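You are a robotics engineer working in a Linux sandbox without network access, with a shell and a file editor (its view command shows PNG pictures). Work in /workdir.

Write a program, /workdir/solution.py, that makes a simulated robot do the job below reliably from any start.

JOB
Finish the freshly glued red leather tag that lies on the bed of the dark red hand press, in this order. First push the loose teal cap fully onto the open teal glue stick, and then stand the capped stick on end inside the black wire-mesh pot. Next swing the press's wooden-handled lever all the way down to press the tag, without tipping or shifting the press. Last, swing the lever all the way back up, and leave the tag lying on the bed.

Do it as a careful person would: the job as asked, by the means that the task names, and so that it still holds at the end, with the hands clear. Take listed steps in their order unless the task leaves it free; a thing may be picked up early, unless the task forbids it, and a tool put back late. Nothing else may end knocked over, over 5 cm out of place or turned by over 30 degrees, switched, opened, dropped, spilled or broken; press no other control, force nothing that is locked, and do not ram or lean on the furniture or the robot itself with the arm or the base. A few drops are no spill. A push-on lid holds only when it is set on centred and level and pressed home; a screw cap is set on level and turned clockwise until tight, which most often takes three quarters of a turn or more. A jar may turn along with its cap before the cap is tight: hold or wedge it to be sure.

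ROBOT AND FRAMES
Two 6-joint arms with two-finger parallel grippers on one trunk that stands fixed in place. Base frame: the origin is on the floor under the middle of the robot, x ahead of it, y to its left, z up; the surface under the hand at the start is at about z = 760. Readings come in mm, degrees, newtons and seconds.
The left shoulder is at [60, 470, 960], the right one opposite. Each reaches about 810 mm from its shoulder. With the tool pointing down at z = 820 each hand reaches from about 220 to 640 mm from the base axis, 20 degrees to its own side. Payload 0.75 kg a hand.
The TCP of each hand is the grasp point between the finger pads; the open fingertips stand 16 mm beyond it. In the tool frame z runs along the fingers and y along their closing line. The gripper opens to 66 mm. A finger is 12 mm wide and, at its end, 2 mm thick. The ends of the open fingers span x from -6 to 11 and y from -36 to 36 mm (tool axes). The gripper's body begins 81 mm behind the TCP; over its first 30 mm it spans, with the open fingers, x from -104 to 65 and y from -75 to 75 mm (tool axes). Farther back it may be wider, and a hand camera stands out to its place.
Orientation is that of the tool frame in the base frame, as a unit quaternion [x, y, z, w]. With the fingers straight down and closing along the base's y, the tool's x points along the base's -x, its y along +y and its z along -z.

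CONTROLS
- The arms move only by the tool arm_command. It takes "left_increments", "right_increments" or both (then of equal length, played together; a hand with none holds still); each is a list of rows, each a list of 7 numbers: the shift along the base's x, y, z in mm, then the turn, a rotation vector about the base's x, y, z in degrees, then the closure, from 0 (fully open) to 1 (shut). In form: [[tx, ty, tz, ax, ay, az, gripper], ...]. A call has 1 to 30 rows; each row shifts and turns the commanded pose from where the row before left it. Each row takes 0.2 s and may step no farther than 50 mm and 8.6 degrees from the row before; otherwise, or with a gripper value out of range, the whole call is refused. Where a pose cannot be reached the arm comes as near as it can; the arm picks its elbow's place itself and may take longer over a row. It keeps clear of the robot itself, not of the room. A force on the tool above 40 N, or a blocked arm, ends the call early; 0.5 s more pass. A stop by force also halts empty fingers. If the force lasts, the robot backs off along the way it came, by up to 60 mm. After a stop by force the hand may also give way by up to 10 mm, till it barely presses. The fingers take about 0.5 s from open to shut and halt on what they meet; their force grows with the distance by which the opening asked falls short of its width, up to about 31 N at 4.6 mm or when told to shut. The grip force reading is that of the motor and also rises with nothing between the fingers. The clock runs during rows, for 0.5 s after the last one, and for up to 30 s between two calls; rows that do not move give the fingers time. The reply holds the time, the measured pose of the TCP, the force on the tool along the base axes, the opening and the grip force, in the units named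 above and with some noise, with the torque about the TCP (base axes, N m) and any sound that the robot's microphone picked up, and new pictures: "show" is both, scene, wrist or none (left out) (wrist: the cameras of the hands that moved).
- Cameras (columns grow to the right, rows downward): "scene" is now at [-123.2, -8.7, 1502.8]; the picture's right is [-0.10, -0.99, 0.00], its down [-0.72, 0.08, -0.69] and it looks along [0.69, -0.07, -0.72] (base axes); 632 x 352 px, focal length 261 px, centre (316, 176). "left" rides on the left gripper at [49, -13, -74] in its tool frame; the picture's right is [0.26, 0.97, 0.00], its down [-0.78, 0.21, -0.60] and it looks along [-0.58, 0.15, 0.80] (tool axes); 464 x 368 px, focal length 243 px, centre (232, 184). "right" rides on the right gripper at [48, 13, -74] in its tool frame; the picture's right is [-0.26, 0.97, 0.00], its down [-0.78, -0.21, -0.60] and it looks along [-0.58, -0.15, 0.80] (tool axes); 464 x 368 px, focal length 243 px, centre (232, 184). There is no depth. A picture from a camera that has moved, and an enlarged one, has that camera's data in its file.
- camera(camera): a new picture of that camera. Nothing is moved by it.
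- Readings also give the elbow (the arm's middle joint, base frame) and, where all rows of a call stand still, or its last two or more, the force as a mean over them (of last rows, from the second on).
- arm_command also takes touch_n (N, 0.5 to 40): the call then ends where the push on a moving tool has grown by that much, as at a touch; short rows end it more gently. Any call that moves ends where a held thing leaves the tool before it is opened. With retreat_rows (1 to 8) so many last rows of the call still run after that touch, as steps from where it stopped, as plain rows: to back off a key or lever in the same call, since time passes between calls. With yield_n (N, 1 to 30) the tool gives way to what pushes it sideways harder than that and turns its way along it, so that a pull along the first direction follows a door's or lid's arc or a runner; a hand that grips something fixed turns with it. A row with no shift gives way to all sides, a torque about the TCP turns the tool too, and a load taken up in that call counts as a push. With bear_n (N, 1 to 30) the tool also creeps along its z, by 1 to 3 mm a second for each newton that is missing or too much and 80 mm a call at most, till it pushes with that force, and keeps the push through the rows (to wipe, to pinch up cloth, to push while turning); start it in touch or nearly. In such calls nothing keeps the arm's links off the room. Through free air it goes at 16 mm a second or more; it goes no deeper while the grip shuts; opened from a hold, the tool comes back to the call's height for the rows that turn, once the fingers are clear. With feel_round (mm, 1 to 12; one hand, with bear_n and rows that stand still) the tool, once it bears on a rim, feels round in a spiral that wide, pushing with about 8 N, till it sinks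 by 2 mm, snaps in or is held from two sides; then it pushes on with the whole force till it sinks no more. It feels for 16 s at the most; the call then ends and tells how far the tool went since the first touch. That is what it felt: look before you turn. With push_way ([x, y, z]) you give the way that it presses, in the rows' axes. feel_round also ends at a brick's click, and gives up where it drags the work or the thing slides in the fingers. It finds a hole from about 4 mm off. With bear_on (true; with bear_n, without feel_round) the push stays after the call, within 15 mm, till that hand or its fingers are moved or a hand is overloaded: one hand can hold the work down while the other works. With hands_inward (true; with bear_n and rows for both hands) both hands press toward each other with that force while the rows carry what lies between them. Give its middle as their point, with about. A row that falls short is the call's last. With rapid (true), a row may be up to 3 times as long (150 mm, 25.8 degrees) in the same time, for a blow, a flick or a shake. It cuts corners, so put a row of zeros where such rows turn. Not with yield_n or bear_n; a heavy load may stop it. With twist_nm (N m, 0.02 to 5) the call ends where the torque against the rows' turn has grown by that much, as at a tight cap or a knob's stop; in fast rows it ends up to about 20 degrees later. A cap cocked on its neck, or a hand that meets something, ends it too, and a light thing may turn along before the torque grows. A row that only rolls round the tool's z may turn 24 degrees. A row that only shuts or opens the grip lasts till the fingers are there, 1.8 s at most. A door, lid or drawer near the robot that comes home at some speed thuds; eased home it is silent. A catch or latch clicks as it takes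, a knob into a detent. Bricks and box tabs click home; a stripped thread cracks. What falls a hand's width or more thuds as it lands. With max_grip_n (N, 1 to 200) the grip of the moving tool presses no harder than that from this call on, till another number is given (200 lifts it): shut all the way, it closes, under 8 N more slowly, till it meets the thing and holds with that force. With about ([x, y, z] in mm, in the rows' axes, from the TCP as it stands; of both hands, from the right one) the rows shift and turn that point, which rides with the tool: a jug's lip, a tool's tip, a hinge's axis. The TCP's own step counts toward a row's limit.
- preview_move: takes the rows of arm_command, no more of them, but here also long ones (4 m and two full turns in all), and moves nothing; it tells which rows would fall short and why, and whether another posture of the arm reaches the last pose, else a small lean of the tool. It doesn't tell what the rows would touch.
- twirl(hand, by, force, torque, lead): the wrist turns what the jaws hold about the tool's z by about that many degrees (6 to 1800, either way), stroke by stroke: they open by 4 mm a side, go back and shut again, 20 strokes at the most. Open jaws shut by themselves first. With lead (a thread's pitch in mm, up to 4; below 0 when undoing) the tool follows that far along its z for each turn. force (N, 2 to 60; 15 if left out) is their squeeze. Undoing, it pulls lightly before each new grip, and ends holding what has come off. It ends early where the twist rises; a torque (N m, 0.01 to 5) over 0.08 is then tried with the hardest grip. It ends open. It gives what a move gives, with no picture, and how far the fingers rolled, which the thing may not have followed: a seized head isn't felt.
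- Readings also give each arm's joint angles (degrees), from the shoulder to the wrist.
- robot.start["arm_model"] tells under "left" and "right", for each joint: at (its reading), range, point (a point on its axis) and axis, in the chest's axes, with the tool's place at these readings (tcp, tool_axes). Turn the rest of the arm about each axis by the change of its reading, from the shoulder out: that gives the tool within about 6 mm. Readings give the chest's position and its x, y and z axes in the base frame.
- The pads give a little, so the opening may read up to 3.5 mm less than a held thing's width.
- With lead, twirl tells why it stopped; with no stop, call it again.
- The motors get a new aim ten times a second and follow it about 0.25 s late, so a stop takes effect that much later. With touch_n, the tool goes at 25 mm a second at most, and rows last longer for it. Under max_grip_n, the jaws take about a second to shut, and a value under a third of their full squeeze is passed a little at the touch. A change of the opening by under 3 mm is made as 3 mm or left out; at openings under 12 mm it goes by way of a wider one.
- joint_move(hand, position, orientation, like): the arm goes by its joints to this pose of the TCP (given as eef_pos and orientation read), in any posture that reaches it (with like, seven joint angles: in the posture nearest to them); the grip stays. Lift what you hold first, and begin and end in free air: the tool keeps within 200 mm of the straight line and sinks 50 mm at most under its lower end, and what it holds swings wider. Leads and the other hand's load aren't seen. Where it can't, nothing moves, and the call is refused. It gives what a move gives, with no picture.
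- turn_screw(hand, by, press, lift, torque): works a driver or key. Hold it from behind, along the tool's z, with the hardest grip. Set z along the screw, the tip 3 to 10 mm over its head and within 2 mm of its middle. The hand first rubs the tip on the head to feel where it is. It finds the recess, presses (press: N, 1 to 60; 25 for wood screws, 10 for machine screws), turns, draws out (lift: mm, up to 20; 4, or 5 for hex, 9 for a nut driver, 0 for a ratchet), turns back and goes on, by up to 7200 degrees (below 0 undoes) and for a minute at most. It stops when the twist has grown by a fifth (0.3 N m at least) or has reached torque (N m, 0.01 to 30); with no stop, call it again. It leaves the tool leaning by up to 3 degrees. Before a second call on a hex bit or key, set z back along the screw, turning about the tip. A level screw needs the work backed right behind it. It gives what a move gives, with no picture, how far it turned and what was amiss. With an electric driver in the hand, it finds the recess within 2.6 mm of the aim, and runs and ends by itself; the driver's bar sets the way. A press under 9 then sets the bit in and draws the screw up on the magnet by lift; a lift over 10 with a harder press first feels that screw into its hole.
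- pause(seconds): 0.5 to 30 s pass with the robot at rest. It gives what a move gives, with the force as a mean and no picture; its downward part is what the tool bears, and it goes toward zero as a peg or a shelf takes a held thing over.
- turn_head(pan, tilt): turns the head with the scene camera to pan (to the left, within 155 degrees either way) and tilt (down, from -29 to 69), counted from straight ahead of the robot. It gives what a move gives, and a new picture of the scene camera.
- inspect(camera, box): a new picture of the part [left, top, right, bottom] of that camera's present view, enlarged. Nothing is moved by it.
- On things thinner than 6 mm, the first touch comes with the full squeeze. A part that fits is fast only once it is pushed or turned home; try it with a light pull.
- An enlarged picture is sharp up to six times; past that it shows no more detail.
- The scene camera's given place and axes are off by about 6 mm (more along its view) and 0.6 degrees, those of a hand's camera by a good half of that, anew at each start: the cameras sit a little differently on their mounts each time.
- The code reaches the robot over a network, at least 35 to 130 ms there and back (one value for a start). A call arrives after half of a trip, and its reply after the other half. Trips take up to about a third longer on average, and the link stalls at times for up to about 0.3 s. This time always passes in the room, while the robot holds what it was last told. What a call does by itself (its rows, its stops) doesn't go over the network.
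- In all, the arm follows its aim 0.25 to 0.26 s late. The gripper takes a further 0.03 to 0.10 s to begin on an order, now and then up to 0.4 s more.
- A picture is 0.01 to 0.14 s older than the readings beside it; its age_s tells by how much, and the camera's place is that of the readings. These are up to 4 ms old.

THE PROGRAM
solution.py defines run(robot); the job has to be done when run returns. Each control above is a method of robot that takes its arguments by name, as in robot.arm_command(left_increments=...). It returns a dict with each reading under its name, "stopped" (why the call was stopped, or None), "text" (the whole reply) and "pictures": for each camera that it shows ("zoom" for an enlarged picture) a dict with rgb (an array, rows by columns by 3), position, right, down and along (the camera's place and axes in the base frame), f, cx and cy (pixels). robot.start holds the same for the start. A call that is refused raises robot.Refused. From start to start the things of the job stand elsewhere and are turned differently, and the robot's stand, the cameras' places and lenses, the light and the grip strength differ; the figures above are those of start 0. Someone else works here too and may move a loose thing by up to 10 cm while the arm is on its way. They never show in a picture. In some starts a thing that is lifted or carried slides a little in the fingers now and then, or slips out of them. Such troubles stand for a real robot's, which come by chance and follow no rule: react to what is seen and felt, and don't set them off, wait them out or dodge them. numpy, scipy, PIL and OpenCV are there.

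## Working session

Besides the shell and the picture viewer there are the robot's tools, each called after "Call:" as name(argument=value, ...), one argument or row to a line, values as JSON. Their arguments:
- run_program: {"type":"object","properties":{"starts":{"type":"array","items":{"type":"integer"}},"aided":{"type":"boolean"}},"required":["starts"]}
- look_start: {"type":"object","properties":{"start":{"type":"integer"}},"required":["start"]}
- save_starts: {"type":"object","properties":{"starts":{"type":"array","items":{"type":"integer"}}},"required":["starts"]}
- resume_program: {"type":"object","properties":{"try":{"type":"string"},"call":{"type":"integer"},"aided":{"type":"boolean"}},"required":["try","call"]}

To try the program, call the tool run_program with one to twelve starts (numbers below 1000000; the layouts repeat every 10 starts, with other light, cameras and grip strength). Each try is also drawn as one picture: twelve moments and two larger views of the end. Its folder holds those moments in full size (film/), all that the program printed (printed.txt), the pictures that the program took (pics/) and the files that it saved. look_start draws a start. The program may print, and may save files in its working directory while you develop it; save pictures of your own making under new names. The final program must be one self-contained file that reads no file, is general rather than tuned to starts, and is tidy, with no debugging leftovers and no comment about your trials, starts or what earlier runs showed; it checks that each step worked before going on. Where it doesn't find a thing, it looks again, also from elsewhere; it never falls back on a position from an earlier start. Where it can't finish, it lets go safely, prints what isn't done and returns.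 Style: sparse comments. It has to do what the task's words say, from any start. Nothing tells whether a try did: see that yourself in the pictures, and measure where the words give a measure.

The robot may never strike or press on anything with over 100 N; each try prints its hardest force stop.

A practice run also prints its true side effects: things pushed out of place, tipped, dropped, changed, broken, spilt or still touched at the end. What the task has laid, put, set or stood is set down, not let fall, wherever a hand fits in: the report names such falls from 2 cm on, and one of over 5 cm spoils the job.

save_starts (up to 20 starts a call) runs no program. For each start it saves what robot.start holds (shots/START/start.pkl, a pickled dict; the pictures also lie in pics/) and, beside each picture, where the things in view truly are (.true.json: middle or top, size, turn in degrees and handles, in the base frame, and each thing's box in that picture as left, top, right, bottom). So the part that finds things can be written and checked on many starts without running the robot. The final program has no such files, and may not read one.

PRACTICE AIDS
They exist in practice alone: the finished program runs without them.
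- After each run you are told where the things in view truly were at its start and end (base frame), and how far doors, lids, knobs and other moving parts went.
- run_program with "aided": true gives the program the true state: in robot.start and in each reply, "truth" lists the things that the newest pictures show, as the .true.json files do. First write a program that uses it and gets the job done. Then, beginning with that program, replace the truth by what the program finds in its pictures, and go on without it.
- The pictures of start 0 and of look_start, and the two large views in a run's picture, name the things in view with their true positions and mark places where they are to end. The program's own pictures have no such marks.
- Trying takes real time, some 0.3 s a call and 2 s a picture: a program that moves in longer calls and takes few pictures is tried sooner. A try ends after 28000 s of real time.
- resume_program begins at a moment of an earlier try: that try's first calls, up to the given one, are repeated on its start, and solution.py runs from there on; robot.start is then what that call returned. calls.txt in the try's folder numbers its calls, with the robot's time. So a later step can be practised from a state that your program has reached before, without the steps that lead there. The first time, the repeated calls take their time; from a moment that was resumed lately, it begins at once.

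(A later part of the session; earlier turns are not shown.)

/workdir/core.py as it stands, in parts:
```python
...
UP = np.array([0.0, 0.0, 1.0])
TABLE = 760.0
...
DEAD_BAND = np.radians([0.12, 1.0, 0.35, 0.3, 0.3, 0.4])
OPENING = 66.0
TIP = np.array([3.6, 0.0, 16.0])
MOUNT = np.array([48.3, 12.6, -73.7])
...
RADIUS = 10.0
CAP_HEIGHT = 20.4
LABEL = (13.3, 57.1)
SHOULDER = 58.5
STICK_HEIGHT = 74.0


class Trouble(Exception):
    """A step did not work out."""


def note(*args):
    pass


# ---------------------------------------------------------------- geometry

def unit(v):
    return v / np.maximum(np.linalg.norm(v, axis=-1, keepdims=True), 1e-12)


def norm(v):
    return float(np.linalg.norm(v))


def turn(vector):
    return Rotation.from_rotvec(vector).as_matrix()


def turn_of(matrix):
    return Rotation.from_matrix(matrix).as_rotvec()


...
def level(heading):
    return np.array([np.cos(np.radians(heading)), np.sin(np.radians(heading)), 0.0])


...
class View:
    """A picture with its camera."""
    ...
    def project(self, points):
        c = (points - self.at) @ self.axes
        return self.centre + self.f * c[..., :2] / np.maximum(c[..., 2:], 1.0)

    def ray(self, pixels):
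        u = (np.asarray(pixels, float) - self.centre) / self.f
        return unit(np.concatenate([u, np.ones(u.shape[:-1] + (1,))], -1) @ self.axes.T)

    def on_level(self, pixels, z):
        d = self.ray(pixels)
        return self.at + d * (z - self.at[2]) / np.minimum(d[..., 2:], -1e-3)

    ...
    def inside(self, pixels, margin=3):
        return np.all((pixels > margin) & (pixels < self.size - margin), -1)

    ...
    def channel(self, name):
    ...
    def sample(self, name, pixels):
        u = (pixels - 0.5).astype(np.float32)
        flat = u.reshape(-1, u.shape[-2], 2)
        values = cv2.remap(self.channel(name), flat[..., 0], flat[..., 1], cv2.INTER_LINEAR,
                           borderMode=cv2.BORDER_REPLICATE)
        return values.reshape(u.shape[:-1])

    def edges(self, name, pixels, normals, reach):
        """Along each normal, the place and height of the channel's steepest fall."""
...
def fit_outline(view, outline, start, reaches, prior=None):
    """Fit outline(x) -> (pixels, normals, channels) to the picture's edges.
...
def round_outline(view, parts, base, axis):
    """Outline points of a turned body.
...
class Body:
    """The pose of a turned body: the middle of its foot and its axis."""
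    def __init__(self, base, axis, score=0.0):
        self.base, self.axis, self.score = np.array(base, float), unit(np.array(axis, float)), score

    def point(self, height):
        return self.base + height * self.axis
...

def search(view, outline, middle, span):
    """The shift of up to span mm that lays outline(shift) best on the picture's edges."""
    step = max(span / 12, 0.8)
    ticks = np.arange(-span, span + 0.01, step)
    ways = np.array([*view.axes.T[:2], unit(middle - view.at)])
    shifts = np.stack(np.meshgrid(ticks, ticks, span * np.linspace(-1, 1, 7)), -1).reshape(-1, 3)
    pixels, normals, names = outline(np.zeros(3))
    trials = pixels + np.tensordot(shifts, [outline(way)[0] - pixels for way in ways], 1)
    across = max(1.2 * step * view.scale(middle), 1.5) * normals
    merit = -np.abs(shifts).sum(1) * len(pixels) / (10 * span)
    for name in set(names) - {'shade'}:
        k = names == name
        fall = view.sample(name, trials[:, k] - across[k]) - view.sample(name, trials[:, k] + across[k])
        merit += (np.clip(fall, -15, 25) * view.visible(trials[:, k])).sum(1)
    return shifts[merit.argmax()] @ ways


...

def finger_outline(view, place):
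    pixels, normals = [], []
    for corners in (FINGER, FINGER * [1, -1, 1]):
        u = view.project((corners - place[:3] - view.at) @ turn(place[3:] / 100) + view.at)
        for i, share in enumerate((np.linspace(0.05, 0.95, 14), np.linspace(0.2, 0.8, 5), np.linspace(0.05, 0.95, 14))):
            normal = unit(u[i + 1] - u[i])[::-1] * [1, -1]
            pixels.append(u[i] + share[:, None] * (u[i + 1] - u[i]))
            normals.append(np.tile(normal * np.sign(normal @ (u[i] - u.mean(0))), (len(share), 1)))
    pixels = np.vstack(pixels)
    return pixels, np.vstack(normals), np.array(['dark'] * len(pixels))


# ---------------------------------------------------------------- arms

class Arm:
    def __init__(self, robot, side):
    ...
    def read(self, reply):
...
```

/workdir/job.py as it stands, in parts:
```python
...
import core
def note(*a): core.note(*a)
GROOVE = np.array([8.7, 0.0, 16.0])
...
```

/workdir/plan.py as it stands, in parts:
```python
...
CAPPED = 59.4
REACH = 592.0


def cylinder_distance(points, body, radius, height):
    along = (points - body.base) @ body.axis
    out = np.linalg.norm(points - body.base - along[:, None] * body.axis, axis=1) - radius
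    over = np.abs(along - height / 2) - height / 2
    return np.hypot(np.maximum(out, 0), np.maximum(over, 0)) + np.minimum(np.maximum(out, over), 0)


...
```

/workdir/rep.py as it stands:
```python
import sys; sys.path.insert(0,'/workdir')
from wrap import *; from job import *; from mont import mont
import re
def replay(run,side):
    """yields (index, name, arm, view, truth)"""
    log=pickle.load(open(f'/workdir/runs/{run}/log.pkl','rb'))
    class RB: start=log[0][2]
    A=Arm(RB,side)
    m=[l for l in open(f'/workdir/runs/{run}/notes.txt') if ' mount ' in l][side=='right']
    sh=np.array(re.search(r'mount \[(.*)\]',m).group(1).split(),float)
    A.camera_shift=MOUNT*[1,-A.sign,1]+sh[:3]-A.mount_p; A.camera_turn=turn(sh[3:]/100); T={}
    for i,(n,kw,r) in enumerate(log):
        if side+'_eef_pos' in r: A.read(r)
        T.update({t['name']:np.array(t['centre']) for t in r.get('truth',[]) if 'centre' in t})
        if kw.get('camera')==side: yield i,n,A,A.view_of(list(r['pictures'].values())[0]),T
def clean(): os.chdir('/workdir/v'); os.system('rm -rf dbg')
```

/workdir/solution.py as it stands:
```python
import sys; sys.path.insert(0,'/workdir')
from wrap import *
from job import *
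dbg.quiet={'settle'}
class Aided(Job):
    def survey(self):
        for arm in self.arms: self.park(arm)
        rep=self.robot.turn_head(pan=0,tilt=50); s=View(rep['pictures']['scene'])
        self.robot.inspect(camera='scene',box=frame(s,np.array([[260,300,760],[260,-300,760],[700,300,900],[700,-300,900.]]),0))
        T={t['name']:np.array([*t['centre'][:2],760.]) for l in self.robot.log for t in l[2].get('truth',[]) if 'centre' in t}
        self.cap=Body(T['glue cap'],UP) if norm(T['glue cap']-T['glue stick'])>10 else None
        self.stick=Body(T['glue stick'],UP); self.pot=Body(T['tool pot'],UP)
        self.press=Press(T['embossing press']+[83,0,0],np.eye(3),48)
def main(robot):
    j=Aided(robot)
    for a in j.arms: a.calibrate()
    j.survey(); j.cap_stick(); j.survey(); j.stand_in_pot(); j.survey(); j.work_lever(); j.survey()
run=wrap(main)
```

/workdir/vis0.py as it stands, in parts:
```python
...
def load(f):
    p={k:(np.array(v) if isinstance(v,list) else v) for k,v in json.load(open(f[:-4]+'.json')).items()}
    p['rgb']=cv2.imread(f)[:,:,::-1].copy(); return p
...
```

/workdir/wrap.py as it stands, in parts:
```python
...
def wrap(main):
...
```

View /workdir/v/a.png

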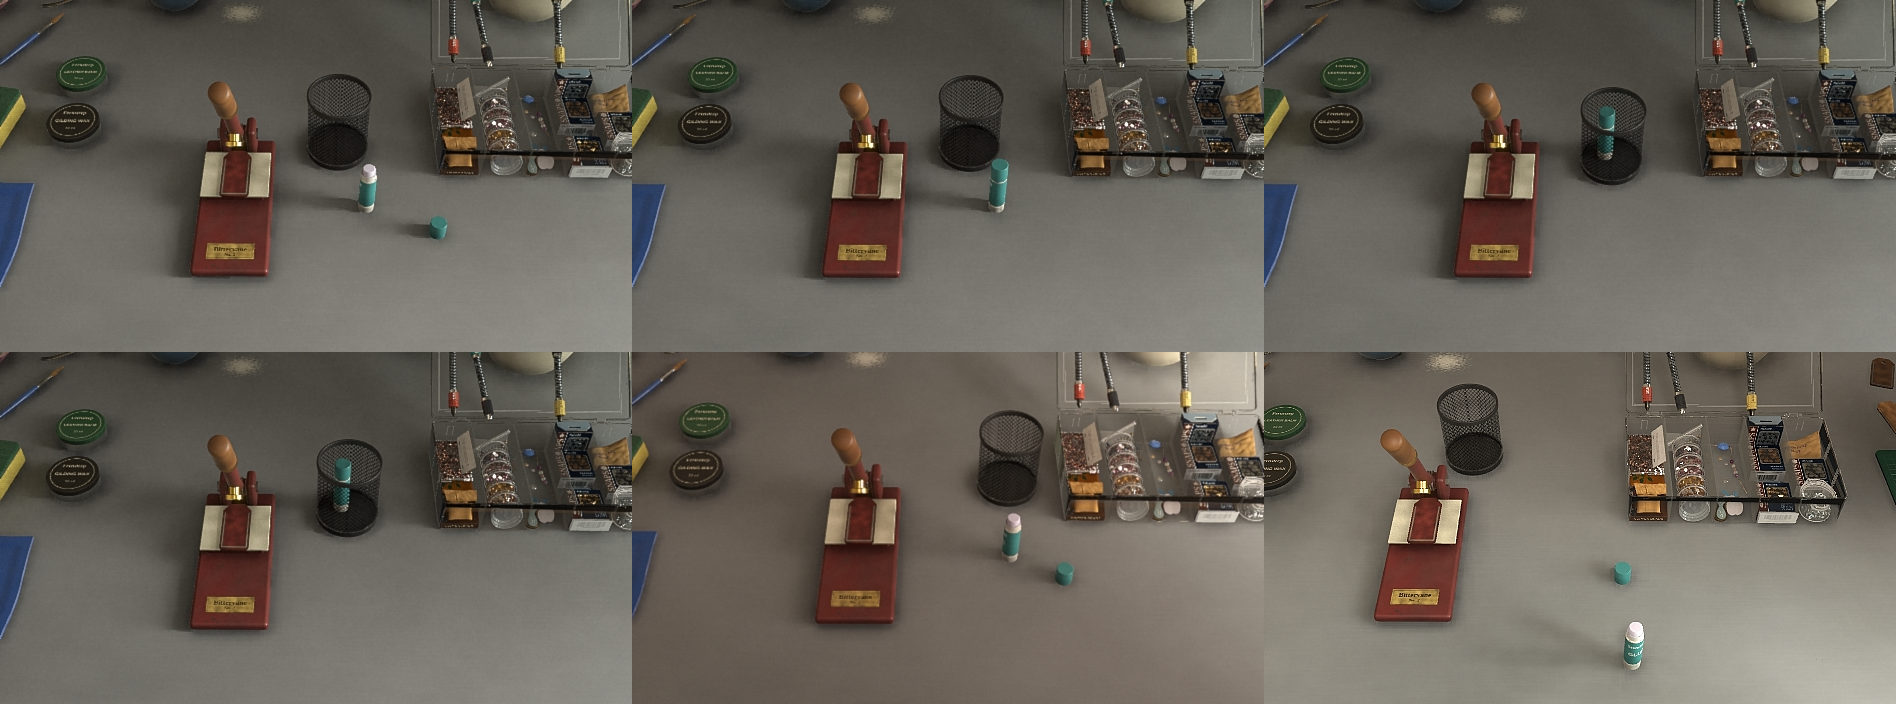

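```bash
cd /workdir && mkdir -p old src && cp core.py press.py plan.py job.py old/ && python3 - <<'EOF'
s=open('core.py').read()
head=s[:s.index("def search(")]
head=head.replace('''STICK_HEIGHT = 74.0
''','''STICK_HEIGHT = 74.0
SEAT = 59.2
POT_RADIUS, POT_HEIGHT, POT_FLOOR = 40.0, 98.0, 4.0

PIVOT = np.array([0.0, 0.0, 50.0])
LEVER_UP = 48.0
HANDLE = ((133.0, 23.0), (190.0, 32.0))
HANDLE_RADIUS = 12.2
GROOVE = np.array([8.7, 0.0, 16.0])
GROOVE_GAP = 12.0
PUSH = (158.0, 37.5)
''').replace("SHOULDER = 58.5\n","").replace("OPENING = 66.0\n","REACH = 592.0\nOPENING = 66.0\n")
head=head.replace("""        self.base, self.axis, self.score = np.array(base, float), unit(np.array(axis, float)), score
""","""        self.base, self.axis, self.score = np.array(base, float), unit(np.array(axis, float)), score
        self.shares = []
""")
open('src/a_base.py','w').write(head)
arm=s[s.index("def finger_outline"):]
open('src/c_arm.py','w').write("# ---------------------------------------------------------------- arms\n\n"+arm.replace("# ---------------------------------------------------------------- arms\n\n","")+"\n\n")
p=open('plan.py').read()
open('src/d_plan.py','w').write("# ---------------------------------------------------------------- ways for the arms\n\n"+p[p.index("def cylinder_distance"):].replace("core.note","note")+"\n\n")
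EOF
cat > src/b_see.py <<'EOF'
def merits(view, outline, ways, shifts, across):
    """How well outline(shift) lies on the picture's edges, for each of the shifts along the ways."""
    pixels, normals, names = outline(np.zeros(3))
    trials = pixels + np.tensordot(shifts, [outline(way)[0] - pixels for way in ways], 1)
    total = np.zeros(len(shifts))
    for name in set(names) - {'shade'}:
        at, step = trials[:, names == name], across * normals[names == name]
        total += (np.clip(view.sample(name, at - step) - view.sample(name, at + step), -15, 25) * view.visible(at)).sum(1)
    return total / len(pixels)


def search(view, outline, middle, span):
    """The shift of up to span mm that lays the outline best on edges."""
    step = max(span / 12, 0.8)
    ticks = np.arange(-span, span + 0.01, step)
    ways = np.array([*view.axes.T[:2], unit(middle - view.at)])
    shifts = np.stack(np.meshgrid(ticks, ticks, span * np.linspace(-1, 1, 7)), -1).reshape(-1, 3)
    merit = merits(view, outline, ways, shifts, max(1.2 * step * view.scale(middle), 1.5))
    return shifts[(merit - np.abs(shifts).sum(1) / (10 * span)).argmax()] @ ways


def scan(view, outline, places):
    """The best place on the table round each of the places, with its merit."""
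    ticks = np.arange(-30, 30.1, 3.0)
    shifts = np.stack(np.meshgrid(ticks, ticks), -1).reshape(-1, 2)
    for place in places:
        merit = merits(view, lambda shift: outline(place + shift), np.eye(3)[:2], shifts, max(3 * view.scale(place), 1.5))
        yield merit.max(), place + np.r_[shifts[merit.argmax()], 0]


def table_places(view):
    places = np.array([[x, y, TABLE] for x in range(220, 840, 60) for y in range(-600, 601, 60)])
    return places[view.inside(view.project(places), -10)]


def share(hit, visible):
    return float(hit.sum() / max(visible.sum(), 0.3 * len(hit)))


def fit_body(view, parts, guess, span, hold_axis=0.02, hold_place=0.0):
    """Fit a turned body that lies within span mm of the guess."""
    pivot = parts[0][6]
    scale = view.scale(guess.point(pivot))

    def outline(x):
        body = guess.moved(np.r_[x, 0, 0], pivot)
        return round_outline(view, parts, body.base, body.axis)

    x = np.r_[search(view, outline, guess.point(pivot), span), 0, 0]
    for reaches, hold in (((max(2 * scale, 4), max(scale, 3)), max(hold_axis, 0.5)), ((3, 2), hold_axis)):
        x, hit = fit_outline(view, outline, x, reaches, lambda x: np.r_[x[:3] * hold_place, x[3:] * hold])
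    body = guess.moved(x, pivot)
    visible = view.visible(outline(x)[0])
    body.score = share(hit, visible)
    cuts = np.cumsum([part[4] for part in parts])[:-1]
    body.shares = [share(*part) for part in zip(np.split(hit, cuts), np.split(visible, cuts))]
    note('fit', view, outline(x)[0][visible], hit[visible])
    return body


# ---------------------------------------------------------------- the things

class Shape:
    """A teal thing: the parts that bound its teal patch, and its other parts."""

    def __init__(self, name, height, grip, teal, more):
        self.name, self.height, self.grip, self.teal, self.parts = name, height, grip, teal, teal + more
        heights = [part[2] for part in teal]
        self.middle = (min(heights) + max(heights)) / 2


def seated(parts):
    return [(kind, r, h + SEAT, extent + SEAT * (kind == 'side'), n, name, 35) for kind, r, h, extent, n, name, _ in parts]


SHELL = [('side', RADIUS, 1.5, CAP_HEIGHT - 2.5, 24, 'teal', 10), ('end', 9.4, CAP_HEIGHT, 0.7, 18, 'teal', 10),
         ('end', RADIUS, 0, 0.9, 18, 'teal', 10)]
CROWN = [('near', 9.35, CAP_HEIGHT, 0.9, 18, 'shade', 10)]
BAND = [('side', RADIUS, LABEL[0] + 1.5, LABEL[1] - 1.5, 40, 'teal', 35),
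        ('near', RADIUS, LABEL[0], 0.85, 14, 'teal', 35), ('near', RADIUS, LABEL[1], 0.85, 14, 'teal', 35)]
KNOB = [('end', 9.5, 0.3, 0.8, 8, 'pale', 35)]
GLUE = [('side', 7.5, 69, 72, 6, 'pale', 60), ('end', 6.5, 73.6, 0.6, 10, 'pale', 60)]
POT = [('side', 39, 12, 86, 20, 'dark', 50), ('far', POT_RADIUS, 97, 1.0, 40, 'dark', 97), ('near', 39.5, 1, 0.9, 16, 'dark', 50)]

CAP = Shape('cap', CAP_HEIGHT, 6.5, SHELL, CROWN)
OPEN = Shape('open stick', STICK_HEIGHT, 50.0, BAND, KNOB + GLUE)
CAPPED = Shape('capped stick', SEAT + CAP_HEIGHT, 72.0, BAND[:2] + seated(SHELL[:2]), BAND[2:] + KNOB + seated(CROWN))
WAYS = np.array([level(a)[:2] for a in range(0, 360, 15)])


def teal_blobs(view, scale):
    """Outlines of the teal patches that could be the cap or the stick, at about this many pixels a mm."""
    r, g, b = np.moveaxis(cv2.GaussianBlur(view.rgb, (0, 0), 0.8).astype(np.float32), -1, 0)
    mask = (g - r > 0.22 * g) & (g - r > 10) & (b - r > 0.45 * (g - r)) & (b - r < 1.3 * (g - r)) & (view.hidden == 0)
    size = 2 * int(2 * scale + 0.5) + 1
    mask = cv2.morphologyEx(mask.astype(np.uint8), cv2.MORPH_CLOSE, cv2.getStructuringElement(cv2.MORPH_ELLIPSE, (size, size)))
    contours, _ = cv2.findContours(mask, cv2.RETR_EXTERNAL, cv2.CHAIN_APPROX_NONE)
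    return [c[:, 0] + 0.5 for c in contours if 90 < cv2.contourArea(c) / scale ** 2 < 4000 and view.inside(c[:, 0], 1).all()]


def blob_middle(blob):
    return (blob.min(0) + blob.max(0)) / 2


def blob_misfit(view, shape, body, blob):
    """By how many mm the body's teal outline and the patch differ in each direction."""
    pixels = round_outline(view, shape.teal, body.base, body.axis)[0]
    return ((pixels @ WAYS.T).max(0) - (blob @ WAYS.T).max(0) - 0.5) / view.scale(body.point(shape.middle))


def fit_blob(view, shape, blob, guess):
    """Bring a body's outline round a patch; gives the body and the mean misfit."""
    middle = view.at + view.ray(blob_middle(blob)) * norm(guess.point(shape.middle) - view.at)
    guess = Body(middle - shape.middle * guess.axis, guess.axis)
    result = least_squares(lambda x: np.r_[blob_misfit(view, shape, guess.moved(x, shape.middle), blob), x[3:] * 0.3, x[:3] * 0.01],
                           np.zeros(5), loss='soft_l1', f_scale=0.5, max_nfev=15)
    return guess.moved(result.x, shape.middle), float(np.abs(result.fun[:len(WAYS)]).mean())


def postures(view, shape, blob):
    """The ways in which the shape, standing or lying on the table, would give this patch."""
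    found = []
    for axis in [UP] + [level(a) for a in range(0, 360, 10)]:
        middle = view.on_level(blob_middle(blob), TABLE + (shape.middle if axis is UP else RADIUS))
        body = Body(middle - shape.middle * axis, axis)
        found.append((float(np.abs(blob_misfit(view, shape, body, blob)).mean()), body))
    lying = min(found[1:], key=lambda f: f[0])
    turned = min((f for f in found[1:] if f[1].axis @ lying[1].axis < -0.8), key=lambda f: f[0])
    return [f for f in (found[0], lying, turned) if f[0] < 2.5]


def identify(view, blob):
    """The merit, shape and pose of the thing on the table that best explains a patch."""
    options = [(0.0, None, None)]
    for shape in (CAP, OPEN, CAPPED):
        for misfit, guess in postures(view, shape, blob):
            body = fit_body(view, shape.parts, guess, 2, 1.0, 0.3)
            body.base[2], body.axis = guess.base[2], unit(body.axis * [1, 1, 0]) if guess.axis[2] == 0 else UP
            options.append((body.score - misfit / 8 + 0.1 * body.axis[2], shape, body))
    note('identify', [(shape.name, round(merit, 2), int(body.axis[2])) for merit, shape, body in options[1:]])
    return max(options, key=lambda option: option[0])


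def find_pot(view):
    _, base = max(scan(view, lambda base: round_outline(view, POT, base, UP), table_places(view)), key=lambda f: f[0])
    pot = fit_body(view, POT, Body(base, UP), 4, 3.0, 0.2)
    note('pot', pot.base, np.array(pot.shares))
    return Body(view.on_level(view.project(pot.point(50)), TABLE + 50) - 50 * UP, UP) if pot.score > 0.6 else None


class Press:
    """The press's frame (on the table under the pivot, x from the handle to the pivot) and its lever's rise."""

    def __init__(self, origin, axes, rise=LEVER_UP):
        self.origin, self.axes, self.rise = np.array(origin, float), axes, rise
        self.score = self.tag = self.handle = 0.0

    def point(self, local):
        return self.origin + np.asarray(local, float) @ self.axes.T

    def on_lever(self, out, up, rise=None):
        return self.point(PIVOT + turn([0, np.radians(self.rise if rise is None else rise), 0]) @ [-out, 0, up])

    def moved(self, x):
        middle = np.array([-60, 0, 40.0])
        axes = self.axes @ turn(x[3:6] / 100)
        return Press(self.point(middle + x[:3]) - axes @ middle, axes, self.rise + x[6] / 3)


# Edges of the press's left half: start, end, outward, half height, rounding, count, channel. The tag's comes first.
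PRESS_EDGES = [((-86, 18, 31), (-28, 18, 31), (0, -1, 0), -1, 0, 6, 'light'),
               ((-85, 42.1, 28.5), (-19, 42.1, 28.5), (0, 1, 0), 1.5, 0, 12, 'light'),
               ((-88, 22, 28.5), (-88, 39, 28.5), (-1, 0, 0), 1.5, 0, 6, 'light'),
               ((-15.6, 27, 28.5), (-15.6, 39, 28.5), (1, 0, 0), 1.5, 0, 5, 'light'),
               ((-182, 41, 7.2), (-105, 41, 7.2), (0, 1, 0), 2.2, 5, 12, 'red'),
               ((-185, 4, 7.2), (-185, 39, 7.2), (-1, 0, 0), 2.2, 5, 5, 'red'),
               ((19, 32, 7.2), (19, 40, 7.2), (1, 0, 0), 2.2, 5, 3, 'red'),
               ((-171, 28.3, 14.5), (-153, 28.3, 14.5), (0, 1, 0), 0, 0, 4, 'wood'),
               ((-173.2, 3, 14.5), (-173.2, 25, 14.5), (-1, 0, 0), 0, 0, 4, 'wood'),
               ((-150.5, 3, 14.5), (-150.5, 25, 14.5), (1, 0, 0), 0, 0, 4, 'wood')]
TAG_POINTS, DOME_POINTS = 12, 16


def press_outline(view, press):
    points, planes, names = [], [], []

    def add(start, end, outward, half, rounding, count, name):
        plane = unit(np.cross(end - start, start - view.at))
        plane *= np.sign(plane @ outward)
        points.append(np.linspace(start, end, count) + rounding * plane + half * np.sign(plane[2]) * UP)
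        planes.append(np.tile(plane, (count, 1)))
        names.extend([name] * count)

    for start, end, outward, *rest in PRESS_EDGES:
        for mirror in np.array([[1, 1, 1], [1, -1, 1]]):
            add(press.point(start * mirror), press.point(end * mirror), press.axes @ (outward * mirror), *rest)
    foot, tip = (press.on_lever(*place) for place in HANDLE)
    axis, sight = unit(tip - foot), tip - view.at
    across = unit(np.cross(axis, sight))
    for k in (1, -1):
        add(foot + 5 * axis, tip - 3 * axis, k * across, 0, HANDLE_RADIUS, 10, 'wood')
    around = np.radians(np.linspace(-85, 85, DOME_POINTS))[:, None]
    plane = unit(np.cos(around) * unit(np.cross(sight, across)) + np.sin(around) * across - HANDLE_RADIUS * sight / (sight @ sight))
    dome = plane @ (HANDLE_RADIUS ** 2 * np.eye(3) + (8 ** 2 - HANDLE_RADIUS ** 2) * np.outer(axis, axis))
    points.append(tip + dome / np.sqrt(np.sum(dome * plane, 1))[:, None])
    planes.append(plane)
    names.extend(['wood'] * DOME_POINTS)
    return view.project(np.vstack(points)), unit((np.vstack(planes) @ view.axes)[:, :2]), np.array(names)


def fit_press(view, guess, span, hold_lever=100.0, hold_level=0.05):
    def outline(x):
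        return press_outline(view, guess.moved(np.r_[x, 0, 0, 0, 0]))

    middle = guess.point([-60, 0, 40])
    shift = search(view, lambda shift: outline(shift @ guess.axes), middle, span)
    hold = np.array([0.02, 0.02, 0.02, hold_level, hold_level, 0.05, hold_lever])
    x, hit = fit_outline(view, outline, np.r_[shift @ guess.axes, 0, 0, 0, 0], (14, 8, 5, 3, 2), lambda x: x * hold)
    press = guess.moved(x)
    visible = view.visible(outline(x)[0])
    press.score, press.tag, press.handle = share(hit, visible), hit[:TAG_POINTS].mean(), hit[-DOME_POINTS:].mean()
    note('fit', view, outline(x)[0][visible], hit[visible])
    note('press', press.origin, np.degrees(turn_of(press.axes)), press.rise, press.score, press.tag, press.handle)
    return press


def find_press(view):
    size = int(50 * view.scale(np.array([450, 0, TABLE])))
    redness = cv2.blur(np.clip(view.channel('red'), 0, 50), (size, size))
    places = table_places(view)
    u = np.clip(view.project(places), 0, view.size - 1).astype(int)
    places = places[np.argsort(-redness[u[:, 1], u[:, 0]])[:8]]
    options = []
    for yaw in range(-180, 180, 10):
        axes = turn(UP * np.radians(yaw))
        for merit, middle in scan(view, lambda middle: press_outline(view, Press(middle + 100 * axes[:, 0], axes)), places):
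            options.append((merit, Press(middle + 100 * axes[:, 0], axes)))
    press = fit_press(view, max(options, key=lambda option: option[0])[1], 6, 0.3, 1.0)
    press.origin = view.on_level(view.project(press.origin), TABLE)
    return press if press.score > 0.55 else None


EOF
cat > build.py <<'EOF'
import glob,re,sys
src=''.join(open(f).read() for f in sorted(glob.glob('/workdir/src/*.py')))
open('/workdir/core.py','w').write(src)
final=re.sub(r'def note\(\*args\):\n    pass\n\n\n','',src)
final=re.sub(r'(?m)^ *note\(.*\)\n','',final)
assert 'note(' not in final
compile(final,'final','exec')
open('/workdir/final.py','w').write(final)
if sys.argv[1:]==['final']: open('/workdir/solution.py','w').write(final)
if sys.argv[1:]==['dev']: open('/workdir/solution.py','w').write("import sys; sys.path.insert(0,'/workdir')\nfrom wrap import *\ndbg.quiet={'settle'}\nrun=wrap(core.run)\n")
print(len(final.splitlines()),'lines')
EOF
rm press.py plan.py job.py; sed -i 's/from job import \*/from core import */' rep.py; python3 build.py; cat > /tmp/t.py <<'EOF'
import sys; sys.path.insert(0,'/workdir')
from rep import *
import glob,time
clean()
for d in sorted(glob.glob('/workdir/runs/020*')):
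    log=pickle.load(open(d+'/log.pkl','rb'))
    for p in [r['pictures']['zoom'] for n,kw,r in log if n=='inspect' and kw['camera']=='scene'][:3]:
        v=View(p); t=time.time(); print('--',d[-7:]); find_press(v); t1=time.time(); pot=find_pot(v); t2=time.time()
        for b in teal_blobs(v,v.scale(np.array([450,0,760.]))):
            m,s,body=identify(v,b)
            if s: print('   ',s.name,round(m,2),body.base,body.axis)
        print(round(t1-t,1),round(t2-t1,1),round(time.time()-t2,1))
EOF
python3 /tmp/t.py | cut -c1-200
```

```text
776 lines
-- start10
[0] press [546.27 100.   753.48] [ 0.46  0.82 -0.2 ] 47.79 0.87 1.0 1.0
[0] pot [555.3  -29.34 764.51] [0.95 1.   0.88]
[0] identify [('cap', np.float64(1.02), 1), ('cap', np.float64(0.84), 0), ('cap', np.float64(0.81), 0)]
    cap 1.02 [ 419.8 -149.9  760. ] [0. 0. 1.]
[0] identify [('cap', np.float64(0.64), 1), ('cap', np.float64(0.54), 0), ('cap', np.float64(0.69), 0)]
    cap 0.69 [461.47 -64.49 770.  ] [ 0.99 -0.12  0.  ]
3.3 0.5 0.7
-- start10
[0] press [546.77 100.05 752.91] [ 0.44  0.77 -0.21] 47.85 0.86 1.0 1.0
[0] pot [555.24 -29.33 764.48] [0.95 1.   0.81]
[0] identify [('capped stick', np.float64(0.92), 1), ('capped stick', np.float64(0.59), 0), ('capped stick', np.float64(0.51), 0)]
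    capped stick 0.92 [463.7  -62.54 760.  ] [0. 0. 1.]
3.4 0.6 0.4
-- start10
[0] press [546.65 100.05 753.  ] [ 0.46  0.8  -0.21] 47.8 0.84 1.0 1.0
[0] pot [532.2  -41.68 764.81] [0.95 1.   0.88]
[0] identify [('capped stick', np.float64(0.87), 1), ('capped stick', np.float64(0.56), 0)]
    capped stick 0.87 [552.58 -35.14 760.  ] [0. 0. 1.]
3.3 0.5 0.2
-- start13
[0] press [549.42 110.61 761.6 ] [0.46 0.14 0.25] 47.78 0.83 1.0 1.0
[0] pot [578.64 -78.63 770.01] [1. 1. 1.]
[0] identify [('cap', np.float64(0.97), 1), ('cap', np.float64(0.77), 0), ('cap', np.float64(0.82), 0)]
    cap 0.97 [ 429.11 -141.9   760.  ] [0. 0. 1.]
[0] identify [('cap', np.float64(0.77), 1), ('cap', np.float64(0.66), 0), ('cap', np.float64(0.71), 0)]
    cap 0.77 [475.84 -78.91 760.  ] [0. 0. 1.]
3.1 0.5 0.7
-- start17
[0] press [561.13 197.97 749.31] [ 0.29  0.06 -0.36] 48.42 0.87 1.0 1.0
[0] pot [643.27 147.8  764.62] [1. 1. 1.]
[0] identify [('cap', np.float64(0.67), 1), ('cap', np.float64(0.64), 0), ('cap', np.float64(0.58), 0)]
    cap 0.67 [318.89 -61.05 760.  ] [0. 0. 1.]
[0] identify [('cap', np.float64(0.98), 1), ('cap', np.float64(0.84), 0), ('cap', np.float64(0.81), 0)]
    cap 0.98 [430.91 -53.36 760.  ] [0. 0. 1.]
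3.3 0.6 0.7
```

```bash
cd /workdir && ls -la . src old && cat src/a_base.py
```

```text
.:
total 188
drwxr-xr-x 10 agent agent  4096 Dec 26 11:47 .
drwxr-xr-x 22 root  root   4096 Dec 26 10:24 ..
drwxr-xr-x  2 agent agent  4096 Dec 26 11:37 __pycache__
-rw-r--r--  1 agent agent   629 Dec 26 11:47 build.py
-rw-r--r--  1 agent agent  1405 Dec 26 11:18 bundle.py
-rw-r--r--  1 agent agent 36771 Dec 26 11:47 core.py
-rw-r--r--  1 agent agent  1900 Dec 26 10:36 dev.py
-rw-r--r--  1 agent agent  1652 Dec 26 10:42 dims.py
-rw-r--r--  1 agent agent 36006 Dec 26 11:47 final.py
-rw-r--r--  1 agent agent  2585 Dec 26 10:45 fing.py
-rw-r--r--  1 agent agent  3556 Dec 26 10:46 fing2.py
-rw-r--r--  1 agent agent  1817 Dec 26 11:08 lev0.py
-rw-r--r--  1 agent agent   865 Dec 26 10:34 mont.py
-rwxr-xr-x  1 agent agent   140 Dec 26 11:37 n.sh
drwxr-xr-x  2 agent agent  4096 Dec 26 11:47 old
drwxr-xr-x  2 agent agent  4096 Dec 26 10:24 pics
-rw-r--r--  1 agent agent   883 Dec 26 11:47 rep.py
drwxr-xr-x 25 agent agent  4096 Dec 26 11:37 runs
drwxr-xr-x 22 agent agent  4096 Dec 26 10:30 shots
-rw-r--r--  1 agent agent   947 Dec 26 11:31 solution.py
drwxr-xr-x  2 agent agent  4096 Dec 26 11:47 src
drwxr-xr-x  3 agent agent  4096 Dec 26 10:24 start0
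-rw-r--r--  1 agent agent  2690 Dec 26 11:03 t_cap.py
-rw-r--r--  1 agent agent  1490 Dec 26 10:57 t_grasp.py
-rw-r--r--  1 agent agent  1930 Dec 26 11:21 t_lever.py
-rw-r--r--  1 agent agent   557 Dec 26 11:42 tl.py
-rw-r--r--  1 agent agent   572 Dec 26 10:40 truth.py
drwxr-xr-x  3 agent agent  4096 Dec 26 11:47 v
-rw-r--r--  1 agent agent  4031 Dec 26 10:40 vis0.py
-rw-r--r--  1 agent agent  1086 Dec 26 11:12 wrap.py

old:
total 56
drwxr-xr-x  2 agent agent  4096 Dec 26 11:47 .
drwxr-xr-x 10 agent agent  4096 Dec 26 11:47 ..
-rw-r--r--  1 agent agent 23410 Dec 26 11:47 core.py
-rw-r--r--  1 agent agent 11234 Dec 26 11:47 job.py
-rw-r--r--  1 agent agent  4641 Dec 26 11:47 plan.py
-rw-r--r--  1 agent agent  3680 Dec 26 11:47 press.py

src:
total 56
drwxr-xr-x  2 agent agent  4096 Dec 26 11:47 .
drwxr-xr-x 10 agent agent  4096 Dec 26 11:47 ..
-rw-r--r--  1 agent agent  9171 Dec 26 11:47 a_base.py
-rw-r--r--  1 agent agent 12654 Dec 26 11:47 b_see.py
-rw-r--r--  1 agent agent 10360 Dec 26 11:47 c_arm.py
-rw-r--r--  1 agent agent  4586 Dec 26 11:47 d_plan.py
"""Cap the glue stick, stand it in the mesh pot, then work the press lever down and up."""
import cv2
import numpy as np
from scipy.optimize import least_squares
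from scipy.spatial.transform import Rotation

UP = np.array([0.0, 0.0, 1.0])
TABLE = 760.0
JOINTS = [0, 1, 3, 4, 5, 6]
DEAD_BAND = np.radians([0.12, 1.0, 0.35, 0.3, 0.3, 0.4])
REACH = 592.0
OPENING = 66.0
TIP = np.array([3.6, 0.0, 16.0])
MOUNT = np.array([48.3, 12.6, -73.7])
FINGER = np.array([[14.7, 47.5, -15.0], [8.7, 32.8, 16.0], [-1.4, 32.75, 16.0], [-17.2, 36.9, -30.0]])
FINGER_HULLS = [np.array([[9.5, 0, 17], [9.5, 2, 17], [-1.4, 0, 17], [19, 0, -30], [19, 21, -30], [-22, 0, -45], [-22, 30, -45]]),
                np.array([[20, 3, -30], [20, 22, -30], [26, 4, -38], [26, 30, -38], [26, 36, -50], [-22, 4, -50], [-22, 36, -50]])]

RADIUS = 10.0
CAP_HEIGHT = 20.4
LABEL = (13.3, 57.1)
STICK_HEIGHT = 74.0
SEAT = 59.2
POT_RADIUS, POT_HEIGHT, POT_FLOOR = 40.0, 98.0, 4.0

PIVOT = np.array([0.0, 0.0, 50.0])
LEVER_UP = 48.0
HANDLE = ((133.0, 23.0), (190.0, 32.0))
HANDLE_RADIUS = 12.2
GROOVE = np.array([8.7, 0.0, 16.0])
GROOVE_GAP = 12.0
PUSH = (158.0, 37.5)


class Trouble(Exception):
    """A step did not work out."""


def note(*args):
    pass


# ---------------------------------------------------------------- geometry

def unit(v):
    return v / np.maximum(np.linalg.norm(v, axis=-1, keepdims=True), 1e-12)


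def norm(v):
    return float(np.linalg.norm(v))


def turn(vector):
    return Rotation.from_rotvec(vector).as_matrix()


def turn_of(matrix):
    return Rotation.from_matrix(matrix).as_rotvec()


def angle(a, b):
    return float(np.degrees(np.arccos(np.clip(unit(a) @ unit(b), -1, 1))))


def swing(a, b):
    """The shortest turn that takes direction a to direction b."""
    return turn(unit(np.cross(a, b)) * np.radians(angle(a, b)))


def level(heading):
    return np.array([np.cos(np.radians(heading)), np.sin(np.radians(heading)), 0.0])


def heading_of(v):
    return float(np.degrees(np.arctan2(v[1], v[0])))


def attitude(heading, tilt):
    """Tool frame with the fingers pointing down, leaning by tilt toward heading."""
    return turn(UP * np.radians(heading)) @ turn([0, -np.radians(tilt), 0]) @ np.diag([-1.0, 1.0, -1.0])


# ---------------------------------------------------------------- pictures

class View:
    """A picture with its camera."""

    def __init__(self, picture):
        self.rgb = picture['rgb']
        self.at = np.array(picture['position'], float)
        self.axes = np.array([picture['right'], picture['down'], picture['along']], float).T
        self.f = float(picture['f'])
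        self.centre = np.array([picture['cx'], picture['cy']], float)
        self.size = np.array(self.rgb.shape[1::-1])
        self.cache = {}
        self.hidden = np.zeros(self.rgb.shape[:2], np.uint8)

    def project(self, points):
        c = (points - self.at) @ self.axes
        return self.centre + self.f * c[..., :2] / np.maximum(c[..., 2:], 1.0)

    def ray(self, pixels):
        u = (np.asarray(pixels, float) - self.centre) / self.f
        return unit(np.concatenate([u, np.ones(u.shape[:-1] + (1,))], -1) @ self.axes.T)

    def on_level(self, pixels, z):
        d = self.ray(pixels)
        return self.at + d * (z - self.at[2]) / np.minimum(d[..., 2:], -1e-3)

    def scale(self, point):
        return self.f / max((point - self.at) @ self.axes[:, 2], 1.0)

    def inside(self, pixels, margin=3):
        return np.all((pixels > margin) & (pixels < self.size - margin), -1)

    def hide(self, points):
        """Leave out what lies behind the hull of these points."""
        pixels = np.clip(self.project(points), -8000, 8000).astype(np.int32)
        cv2.fillConvexPoly(self.hidden, cv2.convexHull(pixels), 1)

    def visible(self, pixels):
        u = np.clip(pixels, 0, self.size - 1).astype(int)
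        return self.inside(pixels) & (self.hidden[u[..., 1], u[..., 0]] == 0)

    def channel(self, name):
        if name not in self.cache:
            r, g, b = np.moveaxis(self.rgb.astype(np.float32), -1, 0)
            self.cache[name] = {'teal': lambda: (g + b) / 2 - r,
                                'pale': lambda: r.copy(),
                                'shade': lambda: g.copy(),
                                'light': lambda: g.copy(),
                                'red': lambda: 70 * np.log((r + 15) / (g + 15)),
                                'wood': lambda: 100 * np.log((g + 15) / (b + 15)),
                                'dark': lambda: -80 * np.log(r + g + b + 40)}[name]()
        return self.cache[name]

    def sample(self, name, pixels):
        u = (pixels - 0.5).astype(np.float32)
        flat = u.reshape(-1, u.shape[-2], 2)
        values = cv2.remap(self.channel(name), flat[..., 0], flat[..., 1], cv2.INTER_LINEAR,
                           borderMode=cv2.BORDER_REPLICATE)
        return values.reshape(u.shape[:-1])

    def edges(self, name, pixels, normals, reach):
        """Along each normal, the place and height of the channel's steepest fall."""
        steps = np.arange(-reach - 1, reach + 1.01, 0.5)
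        along = normals[:, ::-1] * [-1, 1]
        line = pixels[:, None] + steps[:, None] * normals[:, None]
        profile = np.mean([self.sample(name, line + k * along[:, None]) for k in range(-2, 3)], 0)
        fall = cv2.GaussianBlur(profile[:, :-4] - profile[:, 4:], (7, 1), 1.2)
        if name == 'shade':
            fall = np.abs(fall) * 3
        i = np.clip(fall.argmax(1), 1, fall.shape[1] - 2)
        a, b, c = (fall[np.arange(len(i)), i + k] for k in (-1, 0, 1))
        shift = steps[2 + i] + 0.5 * np.clip(0.5 * (a - c) / np.minimum(a - 2 * b + c, -1e-6), -1, 1)
        return pixels + shift[:, None] * normals, b * self.visible(pixels)


def fit_outline(view, outline, start, reaches, prior=None):
    """Fit outline(x) -> (pixels, normals, channels) to the picture's edges.

    Returns x and, for each outline point, whether an edge lies on it."""
    x = np.array(start, float)
    for reach in reaches:
        pixels, normals, names = outline(x)
        found, height = np.zeros_like(pixels), np.zeros(len(pixels))
        for name in set(names):
            k = names == name
            found[k], height[k] = view.edges(name, pixels[k], normals[k], reach)
        seen = height > 6

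        def misfit(x):
            off = seen * np.sum((outline(x)[0] - found) * normals, 1)
            return off if prior is None else np.r_[off, prior(x)]

        result = least_squares(misfit, x, loss='cauchy', f_scale=max(reach / 6, 0.4), max_nfev=12)
        x = result.x
    return x, seen & (np.abs(result.fun[:len(seen)]) < 1.2)


def round_outline(view, parts, base, axis):
    """Outline points of a turned body.

    A part is (kind, radius, height, extent, count, channel, middle): both 'side' lines from height to
    extent, or that share of the 'near' or 'far' arc at height; an 'end' is whichever arc is in outline."""
    to_camera = view.at - base
    above = to_camera @ axis
    e1 = to_camera - above * axis
    distance = norm(e1)
    e1 = unit(e1)
    e2 = np.cross(axis, e1)
    rows, names = [], []
    for kind, r, h, extent, n, name, middle in parts:
        limb = np.arccos(min(r / max(distance, 1e-6), 0.999))
        if kind == 'end':
            kind = 'far' if (above - h) * (h - middle) > 0 else 'near'
        if kind == 'side':
            heights, around = np.tile(np.linspace(h, extent, n // 2), 2), np.repeat([limb, -limb], n // 2)
        elif kind == 'near':
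            heights, around = np.full(n, h), np.linspace(-extent, extent, n) * limb
        else:
            heights, around = np.full(n, h), np.pi + np.linspace(-extent, extent, n) * (np.pi - limb)
        rows.append(np.c_[np.full(n, r), heights, around, np.full(n, kind == 'side'), np.full(n, middle)])
        names += [name] * n
    r, h, around, side, middle = np.vstack(rows).T[:, :, None]
    points = base + h * axis + r * (np.cos(around) * e1 + np.sin(around) * e2)
    tangents = side * axis + (1 - side) * (np.cos(around) * e2 - np.sin(around) * e1)
    pixels = view.project(points)
    normals = unit(view.project(points + 0.05 * tangents) - pixels)[:, ::-1] * [1, -1]
    normals *= np.sign(np.sum(normals * (pixels - view.project(base + middle * axis)), 1))[:, None]
    return pixels, normals, np.array(names)


class Body:
    """The pose of a turned body: the middle of its foot and its axis."""

    def __init__(self, base, axis, score=0.0):
        self.base, self.axis, self.score = np.array(base, float), unit(np.array(axis, float)), score
        self.shares = []

    def point(self, height):
        return self.base + height * self.axis

    def hull(self, radius, height):
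        e = unit(np.cross(self.axis, [0.31, 0.83, 0.47]))
        ring = radius * turn(np.outer(np.arange(16) * np.pi / 8, self.axis)) @ e
        return np.vstack([self.base + ring, self.point(height) + ring])

    def moved(self, x, pivot):
        e = unit(np.cross(self.axis, [0.31, 0.83, 0.47]))
        axis = unit(self.axis + (x[3] * e + x[4] * np.cross(self.axis, e)) / 50)
        return Body(self.point(pivot) + x[:3] - pivot * axis, axis)
```

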